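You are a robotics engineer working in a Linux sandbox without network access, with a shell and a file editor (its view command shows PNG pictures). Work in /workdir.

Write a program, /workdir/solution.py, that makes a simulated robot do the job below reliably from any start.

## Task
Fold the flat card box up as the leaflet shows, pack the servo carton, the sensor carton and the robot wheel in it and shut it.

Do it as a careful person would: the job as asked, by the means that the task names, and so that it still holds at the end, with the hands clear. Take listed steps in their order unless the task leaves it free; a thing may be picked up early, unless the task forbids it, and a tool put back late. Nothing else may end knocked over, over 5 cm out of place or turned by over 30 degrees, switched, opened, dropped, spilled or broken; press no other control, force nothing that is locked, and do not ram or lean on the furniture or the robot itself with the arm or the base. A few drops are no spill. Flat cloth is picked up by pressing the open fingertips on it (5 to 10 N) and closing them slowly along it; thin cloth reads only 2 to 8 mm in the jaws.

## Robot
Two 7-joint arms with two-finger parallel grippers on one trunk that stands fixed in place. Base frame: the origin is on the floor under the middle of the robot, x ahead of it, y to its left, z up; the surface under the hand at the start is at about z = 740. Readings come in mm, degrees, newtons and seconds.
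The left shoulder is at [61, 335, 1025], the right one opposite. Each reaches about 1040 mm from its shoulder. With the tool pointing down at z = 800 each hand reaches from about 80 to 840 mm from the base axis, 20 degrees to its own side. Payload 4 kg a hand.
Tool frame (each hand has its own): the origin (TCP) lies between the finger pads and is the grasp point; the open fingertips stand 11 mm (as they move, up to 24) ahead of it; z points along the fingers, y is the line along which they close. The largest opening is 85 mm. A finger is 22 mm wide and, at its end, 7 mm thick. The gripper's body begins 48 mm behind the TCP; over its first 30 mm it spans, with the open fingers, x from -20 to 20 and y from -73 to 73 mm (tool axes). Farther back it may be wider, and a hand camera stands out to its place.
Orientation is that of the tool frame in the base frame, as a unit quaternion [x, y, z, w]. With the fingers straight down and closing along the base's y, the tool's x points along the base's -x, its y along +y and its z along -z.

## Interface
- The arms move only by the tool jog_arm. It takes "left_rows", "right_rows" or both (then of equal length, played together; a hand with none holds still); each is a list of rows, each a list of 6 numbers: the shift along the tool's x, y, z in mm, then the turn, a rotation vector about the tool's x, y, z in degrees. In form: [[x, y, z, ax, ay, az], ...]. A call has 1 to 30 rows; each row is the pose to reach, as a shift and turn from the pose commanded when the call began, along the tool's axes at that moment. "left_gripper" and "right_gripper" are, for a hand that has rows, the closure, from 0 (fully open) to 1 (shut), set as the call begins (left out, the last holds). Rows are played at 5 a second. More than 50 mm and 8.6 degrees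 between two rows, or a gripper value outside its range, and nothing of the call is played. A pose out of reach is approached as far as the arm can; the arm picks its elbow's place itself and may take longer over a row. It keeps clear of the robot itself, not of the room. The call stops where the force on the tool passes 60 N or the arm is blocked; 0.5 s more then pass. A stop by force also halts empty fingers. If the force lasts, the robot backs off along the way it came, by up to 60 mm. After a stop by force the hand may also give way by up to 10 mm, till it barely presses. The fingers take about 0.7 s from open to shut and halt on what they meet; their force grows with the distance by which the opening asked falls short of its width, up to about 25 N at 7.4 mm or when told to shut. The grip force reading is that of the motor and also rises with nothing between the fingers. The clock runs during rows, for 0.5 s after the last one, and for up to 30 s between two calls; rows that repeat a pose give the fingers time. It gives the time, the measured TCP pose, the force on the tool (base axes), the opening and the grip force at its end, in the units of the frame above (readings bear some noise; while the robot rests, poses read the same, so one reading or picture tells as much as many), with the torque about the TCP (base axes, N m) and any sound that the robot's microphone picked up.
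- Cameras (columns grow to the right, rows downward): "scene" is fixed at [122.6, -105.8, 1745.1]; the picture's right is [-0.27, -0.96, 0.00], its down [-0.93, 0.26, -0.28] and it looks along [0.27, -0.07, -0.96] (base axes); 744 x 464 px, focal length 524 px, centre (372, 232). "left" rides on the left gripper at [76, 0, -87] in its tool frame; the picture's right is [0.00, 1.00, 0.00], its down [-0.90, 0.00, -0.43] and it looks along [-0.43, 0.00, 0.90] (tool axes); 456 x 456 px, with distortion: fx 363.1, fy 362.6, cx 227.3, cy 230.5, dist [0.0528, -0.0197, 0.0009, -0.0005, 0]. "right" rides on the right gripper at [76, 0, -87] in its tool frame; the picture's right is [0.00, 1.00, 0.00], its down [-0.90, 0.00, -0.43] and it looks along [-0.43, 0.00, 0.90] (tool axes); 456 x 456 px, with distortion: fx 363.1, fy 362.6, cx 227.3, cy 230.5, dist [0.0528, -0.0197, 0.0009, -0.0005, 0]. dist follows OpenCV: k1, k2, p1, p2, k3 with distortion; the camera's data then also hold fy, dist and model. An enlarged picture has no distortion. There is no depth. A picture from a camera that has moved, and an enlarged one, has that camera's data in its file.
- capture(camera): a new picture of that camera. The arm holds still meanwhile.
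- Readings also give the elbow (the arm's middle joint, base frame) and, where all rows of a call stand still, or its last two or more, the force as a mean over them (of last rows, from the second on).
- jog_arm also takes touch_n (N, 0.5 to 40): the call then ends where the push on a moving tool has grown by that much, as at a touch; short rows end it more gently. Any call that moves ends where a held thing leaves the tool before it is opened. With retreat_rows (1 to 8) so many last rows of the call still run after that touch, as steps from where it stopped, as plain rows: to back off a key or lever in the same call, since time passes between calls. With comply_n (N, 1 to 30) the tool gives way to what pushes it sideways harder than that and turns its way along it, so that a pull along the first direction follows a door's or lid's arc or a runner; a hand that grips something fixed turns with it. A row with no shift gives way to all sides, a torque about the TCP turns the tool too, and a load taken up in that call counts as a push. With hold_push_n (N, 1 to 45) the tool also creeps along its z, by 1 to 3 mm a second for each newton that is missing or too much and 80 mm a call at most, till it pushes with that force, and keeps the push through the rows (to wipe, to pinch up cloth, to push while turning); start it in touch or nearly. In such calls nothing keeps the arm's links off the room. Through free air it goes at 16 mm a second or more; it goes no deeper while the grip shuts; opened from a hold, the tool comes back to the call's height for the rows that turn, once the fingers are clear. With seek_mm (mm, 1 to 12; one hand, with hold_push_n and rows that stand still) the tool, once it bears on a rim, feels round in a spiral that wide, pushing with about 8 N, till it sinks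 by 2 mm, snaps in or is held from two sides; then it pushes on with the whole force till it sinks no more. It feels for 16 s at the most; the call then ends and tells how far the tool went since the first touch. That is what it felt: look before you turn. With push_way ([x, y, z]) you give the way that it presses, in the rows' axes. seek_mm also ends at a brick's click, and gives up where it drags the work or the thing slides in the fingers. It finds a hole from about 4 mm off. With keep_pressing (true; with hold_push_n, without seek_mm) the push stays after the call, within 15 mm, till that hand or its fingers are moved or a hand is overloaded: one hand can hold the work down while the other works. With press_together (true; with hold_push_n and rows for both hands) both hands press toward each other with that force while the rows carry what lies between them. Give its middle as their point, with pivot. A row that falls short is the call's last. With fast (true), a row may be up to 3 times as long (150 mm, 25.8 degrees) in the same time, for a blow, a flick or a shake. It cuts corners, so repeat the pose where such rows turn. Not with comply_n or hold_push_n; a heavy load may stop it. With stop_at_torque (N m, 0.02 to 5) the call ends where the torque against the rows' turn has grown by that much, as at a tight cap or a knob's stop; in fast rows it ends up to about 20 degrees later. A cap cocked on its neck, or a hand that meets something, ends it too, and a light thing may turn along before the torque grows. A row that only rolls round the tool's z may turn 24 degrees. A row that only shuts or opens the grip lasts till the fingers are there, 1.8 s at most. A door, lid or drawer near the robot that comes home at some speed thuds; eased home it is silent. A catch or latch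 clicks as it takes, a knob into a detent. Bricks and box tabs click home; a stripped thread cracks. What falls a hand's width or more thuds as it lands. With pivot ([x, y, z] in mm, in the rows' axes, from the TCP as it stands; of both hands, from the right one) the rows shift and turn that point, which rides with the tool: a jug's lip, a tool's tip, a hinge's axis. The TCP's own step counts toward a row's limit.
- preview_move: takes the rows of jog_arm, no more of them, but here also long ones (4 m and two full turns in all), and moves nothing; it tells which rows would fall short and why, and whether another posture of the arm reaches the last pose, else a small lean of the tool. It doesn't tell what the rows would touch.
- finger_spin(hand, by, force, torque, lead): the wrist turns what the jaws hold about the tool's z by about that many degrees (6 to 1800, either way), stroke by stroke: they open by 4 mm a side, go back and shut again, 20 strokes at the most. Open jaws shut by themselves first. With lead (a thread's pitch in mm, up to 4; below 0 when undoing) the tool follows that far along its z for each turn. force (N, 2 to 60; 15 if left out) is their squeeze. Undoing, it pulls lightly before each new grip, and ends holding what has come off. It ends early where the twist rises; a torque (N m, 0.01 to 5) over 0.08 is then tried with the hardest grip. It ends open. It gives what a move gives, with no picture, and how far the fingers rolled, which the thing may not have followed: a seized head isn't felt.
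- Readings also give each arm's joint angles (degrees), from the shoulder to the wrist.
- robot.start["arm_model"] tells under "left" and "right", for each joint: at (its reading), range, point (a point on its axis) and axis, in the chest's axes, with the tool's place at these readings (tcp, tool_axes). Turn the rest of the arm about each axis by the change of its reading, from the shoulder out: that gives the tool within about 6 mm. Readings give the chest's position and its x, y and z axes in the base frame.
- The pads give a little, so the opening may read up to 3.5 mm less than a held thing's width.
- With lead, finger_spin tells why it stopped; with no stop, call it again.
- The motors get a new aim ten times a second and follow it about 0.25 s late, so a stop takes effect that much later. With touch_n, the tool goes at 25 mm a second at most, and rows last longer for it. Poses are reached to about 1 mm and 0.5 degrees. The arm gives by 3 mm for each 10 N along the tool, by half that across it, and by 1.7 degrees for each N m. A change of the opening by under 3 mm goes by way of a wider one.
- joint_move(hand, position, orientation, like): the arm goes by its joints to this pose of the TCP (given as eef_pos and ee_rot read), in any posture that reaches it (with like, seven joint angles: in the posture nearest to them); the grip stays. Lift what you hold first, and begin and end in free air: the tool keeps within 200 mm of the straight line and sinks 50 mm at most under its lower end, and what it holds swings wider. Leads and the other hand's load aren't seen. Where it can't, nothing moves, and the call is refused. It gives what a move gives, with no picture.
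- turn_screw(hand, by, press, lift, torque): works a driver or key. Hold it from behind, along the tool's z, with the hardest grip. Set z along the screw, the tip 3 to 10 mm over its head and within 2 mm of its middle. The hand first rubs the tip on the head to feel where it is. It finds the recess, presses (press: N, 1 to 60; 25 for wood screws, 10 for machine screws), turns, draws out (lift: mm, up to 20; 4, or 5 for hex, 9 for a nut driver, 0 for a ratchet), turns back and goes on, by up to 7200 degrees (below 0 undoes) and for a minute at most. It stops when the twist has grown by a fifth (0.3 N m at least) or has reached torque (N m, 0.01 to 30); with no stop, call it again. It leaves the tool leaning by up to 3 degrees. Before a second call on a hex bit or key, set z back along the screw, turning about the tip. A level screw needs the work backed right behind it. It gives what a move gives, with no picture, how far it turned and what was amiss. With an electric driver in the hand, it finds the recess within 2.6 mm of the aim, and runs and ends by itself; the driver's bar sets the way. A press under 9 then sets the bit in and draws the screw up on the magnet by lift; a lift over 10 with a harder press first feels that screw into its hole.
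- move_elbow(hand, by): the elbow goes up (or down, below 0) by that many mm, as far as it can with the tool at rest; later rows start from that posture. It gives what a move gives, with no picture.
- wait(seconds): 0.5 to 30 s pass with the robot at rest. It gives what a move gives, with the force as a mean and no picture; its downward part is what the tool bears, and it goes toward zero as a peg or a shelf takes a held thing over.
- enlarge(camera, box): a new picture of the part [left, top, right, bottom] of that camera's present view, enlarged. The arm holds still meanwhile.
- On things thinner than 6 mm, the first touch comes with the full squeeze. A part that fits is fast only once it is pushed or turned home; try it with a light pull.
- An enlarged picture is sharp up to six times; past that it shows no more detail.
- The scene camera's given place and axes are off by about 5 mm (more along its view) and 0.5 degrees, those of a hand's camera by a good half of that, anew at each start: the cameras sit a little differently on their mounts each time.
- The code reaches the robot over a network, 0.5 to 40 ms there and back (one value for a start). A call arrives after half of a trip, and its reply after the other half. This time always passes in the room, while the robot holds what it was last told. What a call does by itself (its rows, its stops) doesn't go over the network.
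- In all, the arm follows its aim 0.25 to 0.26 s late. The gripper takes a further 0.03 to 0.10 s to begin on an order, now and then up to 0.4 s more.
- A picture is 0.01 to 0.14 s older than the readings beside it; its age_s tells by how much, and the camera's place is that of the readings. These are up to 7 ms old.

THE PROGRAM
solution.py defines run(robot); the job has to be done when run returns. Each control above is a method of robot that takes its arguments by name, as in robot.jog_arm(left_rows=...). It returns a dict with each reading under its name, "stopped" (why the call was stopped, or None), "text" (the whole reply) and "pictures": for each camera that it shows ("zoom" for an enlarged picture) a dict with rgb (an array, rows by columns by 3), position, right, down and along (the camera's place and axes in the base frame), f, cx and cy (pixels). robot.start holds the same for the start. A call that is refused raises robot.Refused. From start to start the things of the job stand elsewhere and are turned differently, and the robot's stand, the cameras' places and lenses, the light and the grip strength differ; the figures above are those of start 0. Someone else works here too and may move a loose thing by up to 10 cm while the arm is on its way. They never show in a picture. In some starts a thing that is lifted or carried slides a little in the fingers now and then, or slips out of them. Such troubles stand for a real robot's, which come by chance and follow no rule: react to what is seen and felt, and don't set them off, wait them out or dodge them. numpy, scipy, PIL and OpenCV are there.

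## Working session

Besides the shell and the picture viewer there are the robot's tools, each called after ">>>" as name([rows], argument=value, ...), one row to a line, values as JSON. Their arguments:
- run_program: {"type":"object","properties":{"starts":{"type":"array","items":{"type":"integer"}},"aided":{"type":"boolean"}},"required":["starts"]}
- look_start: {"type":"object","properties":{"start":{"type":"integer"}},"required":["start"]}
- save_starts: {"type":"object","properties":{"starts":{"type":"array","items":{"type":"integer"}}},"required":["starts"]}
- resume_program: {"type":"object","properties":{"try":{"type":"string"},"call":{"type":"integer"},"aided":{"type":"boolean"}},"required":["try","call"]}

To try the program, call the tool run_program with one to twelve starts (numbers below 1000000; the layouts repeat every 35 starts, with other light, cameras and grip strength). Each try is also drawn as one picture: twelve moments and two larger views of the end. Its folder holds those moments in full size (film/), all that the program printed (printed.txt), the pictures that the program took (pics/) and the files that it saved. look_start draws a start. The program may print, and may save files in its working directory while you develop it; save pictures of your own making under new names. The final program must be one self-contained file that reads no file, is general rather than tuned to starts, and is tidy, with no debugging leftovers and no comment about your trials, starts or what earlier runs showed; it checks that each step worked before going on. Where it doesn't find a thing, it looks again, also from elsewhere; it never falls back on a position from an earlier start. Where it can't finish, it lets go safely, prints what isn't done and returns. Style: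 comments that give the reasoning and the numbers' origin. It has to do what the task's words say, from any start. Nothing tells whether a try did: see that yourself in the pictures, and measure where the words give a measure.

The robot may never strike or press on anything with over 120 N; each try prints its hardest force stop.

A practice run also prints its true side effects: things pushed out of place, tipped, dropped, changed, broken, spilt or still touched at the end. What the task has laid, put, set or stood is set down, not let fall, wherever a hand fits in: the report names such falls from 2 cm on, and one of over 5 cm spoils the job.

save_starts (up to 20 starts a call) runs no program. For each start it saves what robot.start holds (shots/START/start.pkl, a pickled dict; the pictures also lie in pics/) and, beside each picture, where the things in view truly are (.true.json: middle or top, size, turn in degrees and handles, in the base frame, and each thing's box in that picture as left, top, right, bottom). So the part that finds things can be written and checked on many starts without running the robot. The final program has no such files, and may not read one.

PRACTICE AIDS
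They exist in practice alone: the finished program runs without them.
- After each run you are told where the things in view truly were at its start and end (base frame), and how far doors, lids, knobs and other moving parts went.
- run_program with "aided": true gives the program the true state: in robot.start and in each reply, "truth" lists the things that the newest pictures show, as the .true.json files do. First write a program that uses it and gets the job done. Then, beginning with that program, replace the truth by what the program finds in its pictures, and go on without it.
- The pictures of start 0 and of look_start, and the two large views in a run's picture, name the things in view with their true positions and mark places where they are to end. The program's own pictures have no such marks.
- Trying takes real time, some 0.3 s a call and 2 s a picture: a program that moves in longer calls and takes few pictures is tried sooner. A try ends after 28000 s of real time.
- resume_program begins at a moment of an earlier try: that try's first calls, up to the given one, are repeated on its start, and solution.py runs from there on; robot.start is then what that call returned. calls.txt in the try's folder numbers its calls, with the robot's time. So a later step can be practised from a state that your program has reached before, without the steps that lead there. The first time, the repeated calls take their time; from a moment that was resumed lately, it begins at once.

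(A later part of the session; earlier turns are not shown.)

>>> run_program(starts=[33,15,31,34,22,25], aided=true)

```text
start 33: the program ran to its end; ended at 805 s after 401 calls; force stops 0; side effects: none; picture: runs/049_start33/film.png
truly, at the start (base frame, mm): flat card box middle [579.0, -106.0, 741.0], turned -122.0 degrees; servo carton middle [349.0, -13.0, 752.0], turned -33.0 degrees; flat card box inside top [580.0, -107.0, 743.0], turned -122.0 degrees; sensor carton middle [517.0, 64.0, 753.0], turned -95.0 degrees; robot wheel middle [620.0, 176.0, 750.0], turned -18.0 degrees; flat card box right front ear middle [425.0, -150.0, 741.0], turned to -0.0 degrees (shut 90.0, open 0.0); flat card box right side middle [517.0, -206.0, 741.0], turned to -0.0 degrees (shut 90.0, open 0.0); flat card box left front ear middle [549.0, 51.0, 741.0], turned to -0.0 degrees (shut 90.0, open 0.0); flat card box front wall middle [487.0, -49.0, 741.0], turned to -0.0 degrees (shut 90.0, open 0.0); flat card box wall top middle [461.0, -33.0, 741.0], turned to 0.0 degrees (shut 90.0, open 0.0); flat card box inner wall middle [436.0, -18.0, 741.0], turned to 0.0 degrees (shut 90.0, open 0.0); flat card box right back ear middle [608.0, -263.0, 741.0], turned to 0.0 degrees (shut 90.0, open 0.0); flat card box left side middle [641.0, -5.0, 741.0], turned to -0.0 degrees (shut 90.0, open 0.0); flat card box back wall middle [671.0, -163.0, 741.0], turned to -0.0 degrees (shut 90.0, open 0.0)
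truly, at the end (base frame, mm): flat card box middle [457.0, 10.0, 741.0], turned -168.0 degrees; flat card box wall top middle [440.0, 86.0, 795.0], turned to 89.6 degrees (shut 90.0, open 0.0); flat card box lid flap middle [442.0, 78.0, 771.0], turned to 86.8 degrees (shut 90.0, open 0.0); flat card box front wall middle [440.0, 90.0, 768.0], turned to 89.5 degrees (shut 90.0, open 0.0); flat card box inner wall middle [441.0, 83.0, 768.0], turned to 89.6 degrees (shut 90.0, open 0.0); flat card box lid middle [459.0, 3.0, 794.0], turned to 92.9 degrees (shut 90.0, open 0.0); flat card box left lid wing middle [540.0, 24.0, 773.0], turned to 100.0 degrees (shut 90.0, open 0.0); flat card box right lid wing middle [377.0, -12.0, 773.0], turned to 100.0 degrees (shut 90.0, open 0.0); flat card box left side middle [547.0, 29.0, 768.0], turned to 89.5 degrees (shut 90.0, open 0.0); flat card box right side middle [368.0, -10.0, 768.0], turned to 90.7 degrees (shut 90.0, open 0.0); flat card box back wall middle [475.0, -71.0, 768.0], turned to 87.7 degrees (shut 90.0, open 0.0)
truly, parts that move: flat card box right front ear turns from 90 (shut) to 0 (open) degrees: -0 at the start, -71.5 to 161.3 on the way, 89.6 at the end; flat card box right side turns from 90 (shut) to 0 (open) degrees: -0 at the start, -0.1 to 158.8 on the way, 90.7 at the end; flat card box left front ear turns from 90 (shut) to 0 (open) degrees: -0 at the start, -66 to 163.7 on the way, 89.6 at the end; flat card box front wall turns from 90 (shut) to 0 (open) degrees: -0 at the start, -0.1 to 90.5 on the way, 89.5 at the end; flat card box wall top turns from 90 (shut) to 0 (open) degrees: 0 at the start, 0 to 98.4 on the way, 89.6 at the end; flat card box inner wall turns from 90 (shut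) to 0 (open) degrees: 0 at the start, 0 to 108.4 on the way, 89.6 at the end; flat card box right back ear turns from 90 (shut) to 0 (open) degrees: 0 at the start, -71.4 to 161.1 on the way, 89.5 at the end; flat card box left side turns from 90 (shut) to 0 (open) degrees: -0 at the start, -0.1 to 157.3 on the way, 89.5 at the end
#401 t804 The box is folded, packed and shut.

start 15: the program ran to its end; ended at 763 s after 372 calls; force stops 0; side effects: none; picture: runs/049_start15/film.png
truly, at the start (base frame, mm): flat card box middle [457.0, -47.0, 741.0], turned -155.0 degrees; servo carton middle [654.0, 74.0, 752.0], turned -39.0 degrees; flat card box inside top [458.0, -49.0, 743.0], turned -155.0 degrees; sensor carton middle [523.0, 106.0, 753.0], turned 178.0 degrees; robot wheel middle [644.0, 184.0, 750.0], turned -118.0 degrees; flat card box back wall middle [503.0, -146.0, 741.0], turned to -0.0 degrees (shut 90.0, open 0.0); flat card box right back ear middle [395.0, -194.0, 741.0], turned to 0.0 degrees (shut 90.0, open 0.0); flat card box right side middle [350.0, -97.0, 741.0], turned to -0.0 degrees (shut 90.0, open 0.0); flat card box lid middle [546.0, -239.0, 741.0], turned to 0.0 degrees (shut 90.0, open 0.0); flat card box right lid wing middle [450.0, -287.0, 741.0], turned to 0.0 degrees (shut 90.0, open 0.0); flat card box left back ear middle [609.0, -96.0, 741.0], turned to 0.0 degrees (shut 90.0, open 0.0); flat card box left side middle [564.0, 2.0, 741.0], turned to -0.0 degrees (shut 90.0, open 0.0); flat card box front wall middle [412.0, 51.0, 741.0], turned to 0.0 degrees (shut 90.0, open 0.0); flat card box right front ear middle [305.0, 1.0, 741.0], turned to 0.0 degrees (shut 90.0, open 0.0);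 flat card box wall top middle [399.0, 78.0, 741.0], turned to 0.0 degrees (shut 90.0, open 0.0); flat card box left lid wing middle [645.0, -197.0, 741.0], turned to 0.0 degrees (shut 90.0, open 0.0)
truly, at the end (base frame, mm): flat card box wall top middle [394.0, 83.0, 795.0], turned to 89.1 degrees (shut 90.0, open 0.0); flat card box front wall middle [394.0, 87.0, 768.0], turned to 89.5 degrees (shut 90.0, open 0.0); flat card box inner wall middle [394.0, 80.0, 769.0], turned to 90.6 degrees (shut 90.0, open 0.0); flat card box lid middle [398.0, 0.0, 792.0], turned to 92.4 degrees (shut 90.0, open 0.0); flat card box lid flap middle [394.0, 76.0, 766.0], turned to 87.2 degrees (shut 90.0, open 0.0); flat card box right lid wing middle [315.0, -2.0, 771.0], turned to 100.1 degrees (shut 90.0, open 0.0); flat card box left lid wing middle [481.0, 6.0, 771.0], turned to 100.1 degrees (shut 90.0, open 0.0); flat card box right side middle [307.0, 1.0, 768.0], turned to 90.7 degrees (shut 90.0, open 0.0); flat card box left side middle [489.0, 9.0, 768.0], turned to 89.5 degrees (shut 90.0, open 0.0); flat card box back wall middle [402.0, -77.0, 768.0], turned to 89.8 degrees (shut 90.0, open 0.0); box leaflet middle [796.0, -194.0, 873.0], turned -94.0 degrees
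truly, parts that move: flat card box back wall turns from 90 (shut) to 0 (open) degrees: -0 at the start, -0.9 to 91.3 on the way, 89.8 at the end; flat card box right back ear turns from 90 (shut) to 0 (open) degrees: 0 at the start, -73.3 to 163.4 on the way, 90 at the end; flat card box right side turns from 90 (shut) to 0 (open) degrees: -0 at the start, -0 to 159.4 on the way, 90.7 at the end; flat card box lid turns from 90 (shut) to 0 (open) degrees: 0 at the start, -0.4 to 92.4 on the way, 92.4 at the end; flat card box right lid wing turns from 90 (shut) to 0 (open) degrees: 0 at the start, -0.1 to 172 on the way, 100.1 at the end; flat card box left back ear turns from 90 (shut) to 0 (open) degrees: 0 at the start, -63.1 to 164.8 on the way, 89.6 at the end; flat card box left side turns from 90 (shut) to 0 (open) degrees: -0 at the start, -0 to 156.4 on the way, 89.5 at the end; flat card box front wall turns from 90 (shut) to 0 (open) degrees: 0 at the start, -0.1 to 90.5 on the way, 89.5 at the end
#372 t763 The box is folded, packed and shut.

start 31: the program ran to its end; ended at 822 s after 416 calls; force stops 0; side effects: none; picture: runs/049_start31/film.png
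truly, at the start (base frame, mm): flat card box middle [428.0, -207.0, 741.0], turned 158.0 degrees; servo carton middle [488.0, 43.0, 752.0], turned -13.0 degrees; flat card box inside top [428.0, -209.0, 743.0], turned 158.0 degrees; sensor carton middle [292.0, 207.0, 750.0], turned -163.0 degrees; robot wheel middle [487.0, 127.0, 750.0], turned -173.0 degrees; box leaflet middle [715.0, -274.0, 873.0], turned -90.0 degrees; flat card box left back ear middle [498.0, -351.0, 741.0], turned to 0.0 degrees (shut 90.0, open 0.0); flat card box left side middle [538.0, -251.0, 741.0], turned to 0.0 degrees (shut 90.0, open 0.0); flat card box left lid wing middle [448.0, -447.0, 741.0], turned to 0.0 degrees (shut 90.0, open 0.0); flat card box back wall middle [388.0, -308.0, 741.0], turned to -0.0 degrees (shut 90.0, open 0.0); flat card box left front ear middle [578.0, -151.0, 741.0], turned to -0.0 degrees (shut 90.0, open 0.0); flat card box lid middle [350.0, -404.0, 741.0], turned to 0.0 degrees (shut 90.0, open 0.0); flat card box front wall middle [468.0, -107.0, 741.0], turned to -0.0 degrees (shut 90.0, open 0.0); flat card box wall top middle [479.0, -79.0, 741.0], turned to -0.0 degrees (shut 90.0, open 0.0); flat card box right back ear middle [279.0, -263.0, 741.0], turned to 0.0 degrees (shut 90.0, open 0.0); flat card box lid flap middle [313.0, -495.0, 741.0], turned to 0.0 degrees (shut 90.0, open 0.0)
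truly, at the end (base frame, mm): flat card box middle [401.0, 8.0, 741.0], turned 179.0 degrees; flat card box wall top middle [403.0, 87.0, 794.0], turned to 92.9 degrees (shut 90.0, open 0.0); flat card box front wall middle [403.0, 90.0, 768.0], turned to 89.5 degrees (shut 90.0, open 0.0); flat card box inner wall middle [403.0, 83.0, 768.0], turned to 86.3 degrees (shut 90.0, open 0.0); flat card box lid middle [401.0, 3.0, 791.0], turned to 93.4 degrees (shut 90.0, open 0.0); flat card box lid flap middle [403.0, 79.0, 766.0], turned to 86.6 degrees (shut 90.0, open 0.0); flat card box right lid wing middle [318.0, 7.0, 771.0], turned to 100.0 degrees (shut 90.0, open 0.0); flat card box left lid wing middle [485.0, 4.0, 771.0], turned to 100.1 degrees (shut 90.0, open 0.0); flat card box right side middle [310.0, 10.0, 768.0], turned to 90.8 degrees (shut 90.0, open 0.0); flat card box left side middle [493.0, 7.0, 768.0], turned to 89.6 degrees (shut 90.0, open 0.0); flat card box back wall middle [400.0, -74.0, 768.0], turned to 89.1 degrees (shut 90.0, open 0.0); box leaflet middle [715.0, -274.0, 873.0], turned -90.0 degrees
truly, parts that move: flat card box left back ear turns from 90 (shut) to 0 (open) degrees: 0 at the start, -62 to 164.4 on the way, 89.6 at the end; flat card box left side turns from 90 (shut) to 0 (open) degrees: 0 at the start, 0 to 156 on the way, 89.6 at the end; flat card box left lid wing turns from 90 (shut) to 0 (open) degrees: 0 at the start, 0 to 172 on the way, 100.1 at the end; flat card box back wall turns from 90 (shut) to 0 (open) degrees: -0 at the start, -0.7 to 91.2 on the way, 89.1 at the end; flat card box left front ear turns from 90 (shut) to 0 (open) degrees: -0 at the start, -62.1 to 160.6 on the way, 89.6 at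 the end; flat card box lid turns from 90 (shut) to 0 (open) degrees: 0 at the start, -0.4 to 93.4 on the way, 93.4 at the end; flat card box front wall turns from 90 (shut) to 0 (open) degrees: -0 at the start, -0.1 to 90.5 on the way, 89.5 at the end; flat card box wall top turns from 90 (shut) to 0 (open) degrees: -0 at the start, -0.2 to 98.3 on the way, 92.9 at the end
#416 t822 The box is folded, packed and shut.

start 34: the program ran to its end; ended at 807 s after 416 calls; force stops 0; side effects: none; picture: runs/049_start34/film.png
truly, at the start (base frame, mm): flat card box middle [484.0, -118.0, 741.0], turned 172.0 degrees; servo carton middle [387.0, 64.0, 754.0], turned 84.0 degrees; flat card box inside top [484.0, -119.0, 743.0], turned 172.0 degrees; sensor carton middle [622.0, 131.0, 750.0], turned 95.0 degrees; robot wheel middle [596.0, 33.0, 753.0], turned 44.0 degrees; flat card box back wall middle [469.0, -225.0, 741.0], turned to -0.0 degrees (shut 90.0, open 0.0); flat card box left back ear middle [585.0, -241.0, 741.0], turned to 0.0 degrees (shut 90.0, open 0.0); flat card box left side middle [601.0, -135.0, 741.0], turned to 0.0 degrees (shut 90.0, open 0.0); flat card box lid middle [454.0, -327.0, 741.0], turned to 0.0 degrees (shut 90.0, open 0.0); flat card box right back ear middle [352.0, -207.0, 741.0], turned to 0.0 degrees (shut 90.0, open 0.0); flat card box left lid wing middle [559.0, -346.0, 741.0], turned to 0.0 degrees (shut 90.0, open 0.0); flat card box right side middle [368.0, -100.0, 741.0], turned to -0.0 degrees (shut 90.0, open 0.0); flat card box front wall middle [500.0, -11.0, 741.0], turned to -0.0 degrees (shut 90.0, open 0.0); flat card box inner wall middle [509.0, 48.0, 741.0], turned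 to 0.0 degrees (shut 90.0, open 0.0); flat card box right lid wing middle [347.0, -314.0, 741.0], turned to -0.0 degrees (shut 90.0, open 0.0); flat card box left front ear middle [617.0, -29.0, 741.0], turned to 0.0 degrees (shut 90.0, open 0.0)
truly, at the end (base frame, mm): flat card box middle [437.0, 32.0, 741.0], turned 180.0 degrees; flat card box wall top middle [437.0, 110.0, 794.0], turned to 90.9 degrees (shut 90.0, open 0.0); flat card box front wall middle [437.0, 113.0, 768.0], turned to 89.5 degrees (shut 90.0, open 0.0); flat card box inner wall middle [437.0, 106.0, 768.0], turned to 88.4 degrees (shut 90.0, open 0.0); flat card box lid middle [437.0, 26.0, 791.0], turned to 93.3 degrees (shut 90.0, open 0.0); flat card box lid flap middle [437.0, 102.0, 766.0], turned to 86.7 degrees (shut 90.0, open 0.0); flat card box right lid wing middle [353.0, 28.0, 771.0], turned to 99.9 degrees (shut 90.0, open 0.0); flat card box left lid wing middle [520.0, 28.0, 771.0], turned to 100.1 degrees (shut 90.0, open 0.0); flat card box right side middle [345.0, 32.0, 768.0], turned to 90.8 degrees (shut 90.0, open 0.0); flat card box left side middle [528.0, 31.0, 768.0], turned to 89.6 degrees (shut 90.0, open 0.0); flat card box back wall middle [436.0, -50.0, 768.0], turned to 89.0 degrees (shut 90.0, open 0.0)
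truly, parts that move: flat card box back wall turns from 90 (shut) to 0 (open) degrees: -0 at the start, -0.7 to 91.1 on the way, 89 at the end; flat card box left back ear turns from 90 (shut) to 0 (open) degrees: 0 at the start, -65.2 to 163.7 on the way, 89.5 at the end; flat card box left side turns from 90 (shut) to 0 (open) degrees: 0 at the start, 0 to 157 on the way, 89.6 at the end; flat card box lid turns from 90 (shut) to 0 (open) degrees: 0 at the start, -0.4 to 93.3 on the way, 93.3 at the end; flat card box right back ear turns from 90 (shut) to 0 (open) degrees: 0 at the start, -73.1 to 163.9 on the way, 90 at the end; flat card box left lid wing turns from 90 (shut) to 0 (open) degrees: 0 at the start, 0 to 172 on the way, 100.1 at the end; flat card box right side turns from 90 (shut) to 0 (open) degrees: -0 at the start, -0.4 to 159.4 on the way, 90.8 at the end; flat card box front wall turns from 90 (shut) to 0 (open) degrees: -0 at the start, -0.1 to 90.5 on the way, 89.5 at the end
#416 t807 The box is folded, packed and shut.

start 22: the program ran to its end; ended at 801 s after 416 calls; force stops 0; side effects: none; picture: runs/049_start22/film.png
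truly, at the start (base frame, mm): flat card box middle [452.0, -126.0, 741.0], turned 167.0 degrees; servo carton middle [305.0, 106.0, 752.0], turned 62.0 degrees; flat card box inside top [451.0, -128.0, 743.0], turned 167.0 degrees; sensor carton middle [278.0, 208.0, 750.0], turned 4.0 degrees; robot wheel middle [458.0, 138.0, 750.0], turned 76.0 degrees; flat card box back wall middle [428.0, -232.0, 741.0], turned to -0.0 degrees (shut 90.0, open 0.0); flat card box right side middle [336.0, -100.0, 741.0], turned to 0.0 degrees (shut 90.0, open 0.0); flat card box right back ear middle [313.0, -205.0, 741.0], turned to 0.0 degrees (shut 90.0, open 0.0); flat card box left side middle [567.0, -152.0, 741.0], turned to 0.0 degrees (shut 90.0, open 0.0); flat card box left back ear middle [543.0, -257.0, 741.0], turned to 0.0 degrees (shut 90.0, open 0.0); box leaflet middle [701.0, -165.0, 873.0], turned -99.0 degrees; flat card box front wall middle [475.0, -20.0, 741.0], turned to -0.0 degrees (shut 90.0, open 0.0); flat card box lid middle [405.0, -332.0, 741.0], turned to 0.0 degrees (shut 90.0, open 0.0); flat card box wall top middle [482.0, 9.0, 741.0], turned to -0.0 degrees (shut 90.0, open 0.0); flat card box right front ear middle [360.0, 5.0, 741.0], turned to -0.0 degrees (shut 90.0, open 0.0); flat card box right lid wing middle [300.0, -312.0, 741.0], turned to 0.0 degrees (shut 90.0, open 0.0)
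truly, at the end (base frame, mm): flat card box wall top middle [379.0, 92.0, 794.0], turned to 91.0 degrees (shut 90.0, open 0.0); flat card box lid flap middle [379.0, 84.0, 771.0], turned to 87.1 degrees (shut 90.0, open 0.0); flat card box lid middle [378.0, 7.0, 794.0], turned to 92.7 degrees (shut 90.0, open 0.0); flat card box front wall middle [379.0, 96.0, 768.0], turned to 89.5 degrees (shut 90.0, open 0.0); flat card box inner wall middle [379.0, 88.0, 768.0], turned to 88.3 degrees (shut 90.0, open 0.0); flat card box right lid wing middle [294.0, 11.0, 774.0], turned to 100.0 degrees (shut 90.0, open 0.0); flat card box left lid wing middle [461.0, 9.0, 774.0], turned to 100.1 degrees (shut 90.0, open 0.0); flat card box right side middle [287.0, 15.0, 768.0], turned to 90.8 degrees (shut 90.0, open 0.0); flat card box left side middle [469.0, 12.0, 768.0], turned to 89.5 degrees (shut 90.0, open 0.0); flat card box back wall middle [377.0, -69.0, 768.0], turned to 87.7 degrees (shut 90.0, open 0.0); box leaflet middle [701.0, -165.0, 873.0], turned -99.0 degrees
truly, parts that move: flat card box back wall turns from 90 (shut) to 0 (open) degrees: -0 at the start, -0.8 to 91.2 on the way, 87.7 at the end; flat card box right side turns from 90 (shut) to 0 (open) degrees: 0 at the start, 0 to 159.2 on the way, 90.8 at the end; flat card box right back ear turns from 90 (shut) to 0 (open) degrees: 0 at the start, -72.6 to 164.2 on the way, 89.5 at the end; flat card box left side turns from 90 (shut) to 0 (open) degrees: 0 at the start, 0 to 156.2 on the way, 89.5 at the end; flat card box left back ear turns from 90 (shut) to 0 (open) degrees: 0 at the start, -62.4 to 164.7 on the way, 89.5 at the end; flat card box front wall turns from 90 (shut) to 0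 (open) degrees: -0 at the start, -0.1 to 90.5 on the way, 89.5 at the end; flat card box lid turns from 90 (shut) to 0 (open) degrees: 0 at the start, -0.4 to 92.7 on the way, 92.7 at the end; flat card box wall top turns from 90 (shut) to 0 (open) degrees: -0 at the start, -0.2 to 98.2 on the way, 91 at the end
#416 t801 The box is folded, packed and shut.

start 25: the program ran to its end; ended at 781 s after 400 calls; force stops 0; side effects: none; picture: runs/049_start25/film.png
truly, at the start (base frame, mm): flat card box middle [417.0, -66.0, 742.0], turned -146.0 degrees; servo carton middle [436.0, 178.0, 752.0], turned -95.0 degrees; flat card box inside top [418.0, -67.0, 743.0], turned -146.0 degrees; sensor carton middle [650.0, 25.0, 750.0], turned -133.0 degrees; robot wheel middle [522.0, 192.0, 750.0], turned 19.0 degrees; flat card box back wall middle [478.0, -155.0, 742.0], turned to -0.1 degrees (shut 90.0, open 0.0); flat card box right back ear middle [380.0, -221.0, 742.0], turned to -0.0 degrees (shut 90.0, open 0.0); flat card box right side middle [319.0, -133.0, 742.0], turned to -0.0 degrees (shut 90.0, open 0.0); flat card box lid middle [536.0, -240.0, 741.0], turned to 0.1 degrees (shut 90.0, open 0.0); flat card box left back ear middle [575.0, -88.0, 742.0], turned to -0.0 degrees (shut 90.0, open 0.0); flat card box right lid wing middle [449.0, -304.0, 741.0], turned to -0.0 degrees (shut 90.0, open 0.0); flat card box left side middle [514.0, 1.0, 742.0], turned to -0.0 degrees (shut 90.0, open 0.0); flat card box front wall middle [355.0, 23.0, 742.0], turned to 0.0 degrees (shut 90.0, open 0.0); flat card box left lid wing middle [627.0, -182.0, 741.0], turned to -0.0 degrees (shut 90.0, open 0.0); flat card box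 right front ear middle [259.0, -44.0, 742.0], turned to -0.0 degrees (shut 90.0, open 0.0); flat card box wall top middle [339.0, 48.0, 742.0], turned to -0.0 degrees (shut 90.0, open 0.0)
truly, at the end (base frame, mm): flat card box wall top middle [407.0, 90.0, 795.0], turned to 88.8 degrees (shut 90.0, open 0.0); flat card box lid flap middle [407.0, 82.0, 772.0], turned to 87.1 degrees (shut 90.0, open 0.0); flat card box front wall middle [407.0, 94.0, 768.0], turned to 89.5 degrees (shut 90.0, open 0.0); flat card box inner wall middle [407.0, 86.0, 769.0], turned to 90.5 degrees (shut 90.0, open 0.0); flat card box lid middle [408.0, 5.0, 794.0], turned to 92.6 degrees (shut 90.0, open 0.0); flat card box left lid wing middle [491.0, 9.0, 774.0], turned to 100.0 degrees (shut 90.0, open 0.0); flat card box right lid wing middle [324.0, 7.0, 774.0], turned to 100.0 degrees (shut 90.0, open 0.0); flat card box right side middle [317.0, 11.0, 768.0], turned to 90.7 degrees (shut 90.0, open 0.0); flat card box left side middle [499.0, 13.0, 768.0], turned to 89.5 degrees (shut 90.0, open 0.0); flat card box back wall middle [409.0, -71.0, 768.0], turned to 87.7 degrees (shut 90.0, open 0.0); box leaflet middle [774.0, -250.0, 873.0], turned -91.0 degrees
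truly, parts that move: flat card box back wall turns from 90 (shut) to 0 (open) degrees: -0.1 at the start, -1 to 91.2 on the way, 87.7 at the end; flat card box right back ear turns from 90 (shut) to 0 (open) degrees: -0 at the start, -73 to 165.9 on the way, 89.5 at the end; flat card box right side turns from 90 (shut) to 0 (open) degrees: -0 at the start, -0 to 159.3 on the way, 90.7 at the end; flat card box lid turns from 90 (shut) to 0 (open) degrees: 0.1 at the start, -0.5 to 92.6 on the way, 92.6 at the end; flat card box left back ear turns from 90 (shut) to 0 (open) degrees: -0 at the start, -66.6 to 164 on the way, 89.5 at the end; flat card box right lid wing turns from 90 (shut) to 0 (open) degrees: -0 at the start, -0.2 to 172 on the way, 100 at the end; flat card box left side turns from 90 (shut) to 0 (open) degrees: -0 at the start, -0 to 157.5 on the way, 89.5 at the end; flat card box front wall turns from 90 (shut) to 0 (open) degrees: 0 at the start, -0.1 to 90.5 on the way, 89.5 at the end
#400 t780 The box is folded, packed and shut.
```

```bash
cd /workdir; wc -l p/*.py; cat w/mk.sh; ls; ls runs | tail -20
```

```text
   77 p/a_head.py
  112 p/b_model.py
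  226 p/c_see.py
  240 p/d_arms.py
  201 p/e_plan.py
   91 p/f_scene.py
  126 p/g_carry.py
  399 p/h_fold.py
   56 p/i_run.py
 1528 total
#!/bin/bash
# mk.sh final | mk.sh dev [STOP-prefix [TRY CALL]]
cd /workdir
if [ "$1" = final ]; then cat p/*.py > solution.py; else
if [ -n "$3" ]; then R="_RESUME=('$3',$4)"; else R="_RESUME=None"; fi
(cat p/*.py; echo; echo $R; echo "_STOP='$2'"; cat w/dev.py) > solution.py; fi
python3 -c "import ast;ast.parse(open('solution.py').read())"; python3 -m pyflakes solution.py 2>/dev/null | head
p
pics
runs
shots
solution.py
start0
w
045_start17
045_start2
045_start33
045_start5
046_start33
047_start15
047_start19
047_start21
047_start23
047_start27
047_start31
047_start33
047_start6
048_start31
049_start15
049_start22
049_start25
049_start31
049_start33
049_start34
```

```bash
cd /workdir; cat p/a_head.py p/b_model.py
```

```text
"""Fold a flat card mailer box, pack two cartons and a wheel in it, and shut the lid.

The job goes like this:
  1. Look over the table, set aside the parts that are in the way, and slide the flat blank to a
     place where both arms reach all of it.
  2. Fold it in the leaflet's order. One shut gripper pins the card down while the other works as
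     a finger. Card springs back to a little over half of the angle it was bent to, so a panel that
     has to stand upright by itself is first bent nearly flat the other way.
  3. Pack the three parts, swing the lid over, tuck its flap in and press it shut.

Lengths are in mm, angles in degrees, forces in N. The box frame has its origin on the table under
the middle of the box's floor; x runs across the blank, y toward the lid, z up. At the working
place +x is the side near the robot, the left hand has the front end and the right hand the lid.
"""
import re
from collections import namedtuple
from contextlib import contextmanager
from functools import partial

import cv2
import numpy as np
from scipy.optimize import least_squares
from scipy.spatial.transform import Rotation

TABLE_Z = 740.0  # height of the table top, from the task
CARD = 3.0       # thickness of the card; the creases hinge in its middle


class Snag(Exception):
    """One go at a step went wrong; the step may be tried again."""


# ---------------------------------------------------------------- small geometry

def vec(*values):
    return np.array(values, float)


def heading(degrees):
    """Cosine and sine of an angle, as a vector."""
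    return vec(np.cos(np.radians(degrees)), np.sin(np.radians(degrees)))


def wrap(degrees):
    return (degrees + 180.0) % 360.0 - 180.0


def excess(values):
    """Sum of the positive values along the last axis."""
    return np.maximum(values, 0).sum(axis=-1)


def turn(axis, degrees):
    """Rotation matrix about an axis."""
    axis = np.asarray(axis, float)
    return cv2.Rodrigues(axis / np.linalg.norm(axis) * np.radians(degrees))[0]


def placed(points, pose):
    """Points (x, y) of a thing's own frame, for the thing at pose (x, y, yaw) or at many poses."""
    (px, py), (x, y, yaw) = np.asarray(points, float).T, np.moveaxis(np.asarray(pose, float), -1, 0)[..., None]
    c, s = heading(yaw)
    return np.stack([x + c * px - s * py, y + s * px + c * py], axis=-1)


def rectangle(x0, x1, y0, y1):
    return np.array([(x0, y0), (x1, y0), (x1, y1), (x0, y1)], float)


def filled(shape, polygons):
    """Mask of polygons given in pixels, drawn to a sixteenth of a pixel."""
    mask = np.zeros(shape, np.uint8)
    for polygon in polygons:
        cv2.fillPoly(mask, [np.round(np.clip(polygon, -4000, 4000) * 16).astype(np.int32)], 1, shift=4)
    return mask


# ---------------------------------------------------------------- the box and the parts

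# Creases and edges of the blank in the box frame, measured on top views of it.
HALF_WIDTH = 91.5   # floor's middle to the side creases
HALF_DEPTH = 81.5   # floor's middle to the front and back creases
WALL = 53.2         # height of a wall, crease to crease
EAR_CREASE = 78.2
FRONT_EDGE = 192.0  # floor's middle to the inner wall's free edge, between its tabs
LID_CREASE = HALF_DEPTH + WALL
LID_HALF_WIDTH = 87.3
FLAP_CREASE = 287.7
WING = 44.4         # crease to free edge
FLAP = 44.8


def blank_panels():
    """name: (parent, a point of the crease, the way from there to the free edge, outline)."""
    def mirrored(half):
        return np.array(half + [(-x, y) for x, y in half[::-1]], float)

    side = np.array([(91.5, -78.5), (144.7, -78.5), (144.7, 78.5), (91.5, 78.5)])
    ear = np.array([(94.5, 78.2), (142.5, 78.2), (142.5, 118), (132.5, 137.7), (94.5, 137.7)])
    wing = np.array([(87.3, 141), (96, 142.5), (105, 148.5), (114, 158), (123, 172), (131.7, 190),
                     (131.7, 264), (87.3, 281)])
    panels = {
        "floor": (None, None, None, mirrored([(91.5, -81.5), (91.5, 81.5)])),
        "front wall": ("floor", (0, -HALF_DEPTH), (0, -1), mirrored([(92.7, -81.5), (92.7, -134.7)])),
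        "wall top": ("front wall", (0, -134.7), (0, -1), mirrored([(88.5, -134.7), (88.5, -141.4)])),
        "inner wall": ("wall top", (0, -141.4), (0, -1), mirrored(
            [(88.5, -141.4), (85.5, -192), (67, -192), (66, -195), (34, -195), (33, -192)])),
        "back wall": ("floor", (0, HALF_DEPTH), (0, 1), mirrored([(91.5, 81.5), (91.5, 134.7)])),
        "lid": ("back wall", (0, LID_CREASE), (0, 1), mirrored([(87.3, 134.7), (87.3, 287.7)])),
        "flap": ("lid", (0, FLAP_CREASE), (0, 1), mirrored([(82.3, 287.7), (70.5, 332.5)])),
    }
    for name, sx in (("near", 1), ("far", -1)):
        panels[f"{name} side"] = ("floor", (sx * HALF_WIDTH, 0), (sx, 0), side * (sx, 1))
        panels[f"{name} wing"] = ("lid", (sx * LID_HALF_WIDTH, 0), (sx, 0), wing * (sx, 1))
        for end, sy in (("back", 1), ("front", -1)):
            panels[f"{name} {end} ear"] = (f"{name} side", (0, sy * EAR_CREASE), (0, sy), ear * (sx, sy))
    return panels


PANELS = blank_panels()
FLAT_BLANK = [outline for _, _, _, outline in PANELS.values()]

# Length, width and height of the parts, measured on pictures of them.
PARTS = {"servo carton": (58.0, 44.0, 24.0), "sensor carton": (62.0, 36.0, 20.0),
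         "robot wheel": (55.0, 55.0, 20.0)}
WHEEL = "robot wheel"
HUB_RADIUS = 21.0  # the wheel is found by its yellow hub; its tyre is as dark as a shadow


def edge_samples(outline, spacing=7.0):
    """Points along an outline, each with a second one 1 mm on and a third on the card's face."""
    rows = []
    for a, b in zip(outline, np.roll(outline, -1, axis=0)):
        length = np.linalg.norm(b - a)
        for s in np.arange(spacing / 2, length - 2, spacing):
            p, q = a + (b - a) * s / length, a + (b - a) * (s + 1) / length
            rows.append([(*p, CARD / 2), (*q, CARD / 2), (*p, CARD)])
    return np.array(rows)


EDGE_SAMPLES = {name: edge_samples(panel[3]) for name, panel in PANELS.items()}


class Box:
    """What is known of the box: its place, the angle of each crease (0 = flat), and its tilt.

    Tilt is the angle by which the whole box is rocked back about the floor's back crease.
    """

    def __init__(self, pose):
        self.state = dict.fromkeys([*PANELS, "tilt"], 0.0)
        self.state.update(x=pose[0], y=pose[1], yaw=pose[2])

    @property
    def pose(self):
        return vec(self.state["x"], self.state["y"], self.state["yaw"])

    @property
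    def origin(self):
        return vec(self.state["x"], self.state["y"], TABLE_Z)

    @property
    def axes(self):
        return turn((0, 0, 1), self.state["yaw"])

    def frames(self, changes=()):
        """For each panel the rotation and shift from the flat blank to the base frame."""
        state = {**self.state, **dict(changes)}

        def hinged(frame, point, way, angle):
            rotation, pivot = turn((way[1], -way[0], 0), angle), vec(*point, CARD / 2)
            return frame[0] @ rotation, frame[0] @ (pivot - rotation @ pivot) + frame[1]

        lying = turn((0, 0, 1), state["yaw"]), vec(state["x"], state["y"], TABLE_Z)
        frames = {"floor": hinged(lying, (0, HALF_DEPTH), (0, -1), state["tilt"])}
        for name, (parent, point, way, _) in PANELS.items():
            if parent:
                frames[name] = hinged(frames[parent], point, way, state[name])
        return frames

    def outlines(self, changes=()):
        return [np.insert(PANELS[name][3], 2, CARD / 2, axis=1) @ rotation.T + shift
                for name, (rotation, shift) in self.frames(changes).items()]

    def edges(self, changes=()):
        return np.concatenate([EDGE_SAMPLES[name] @ rotation.T + shift
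                               for name, (rotation, shift) in self.frames(changes).items()])
```

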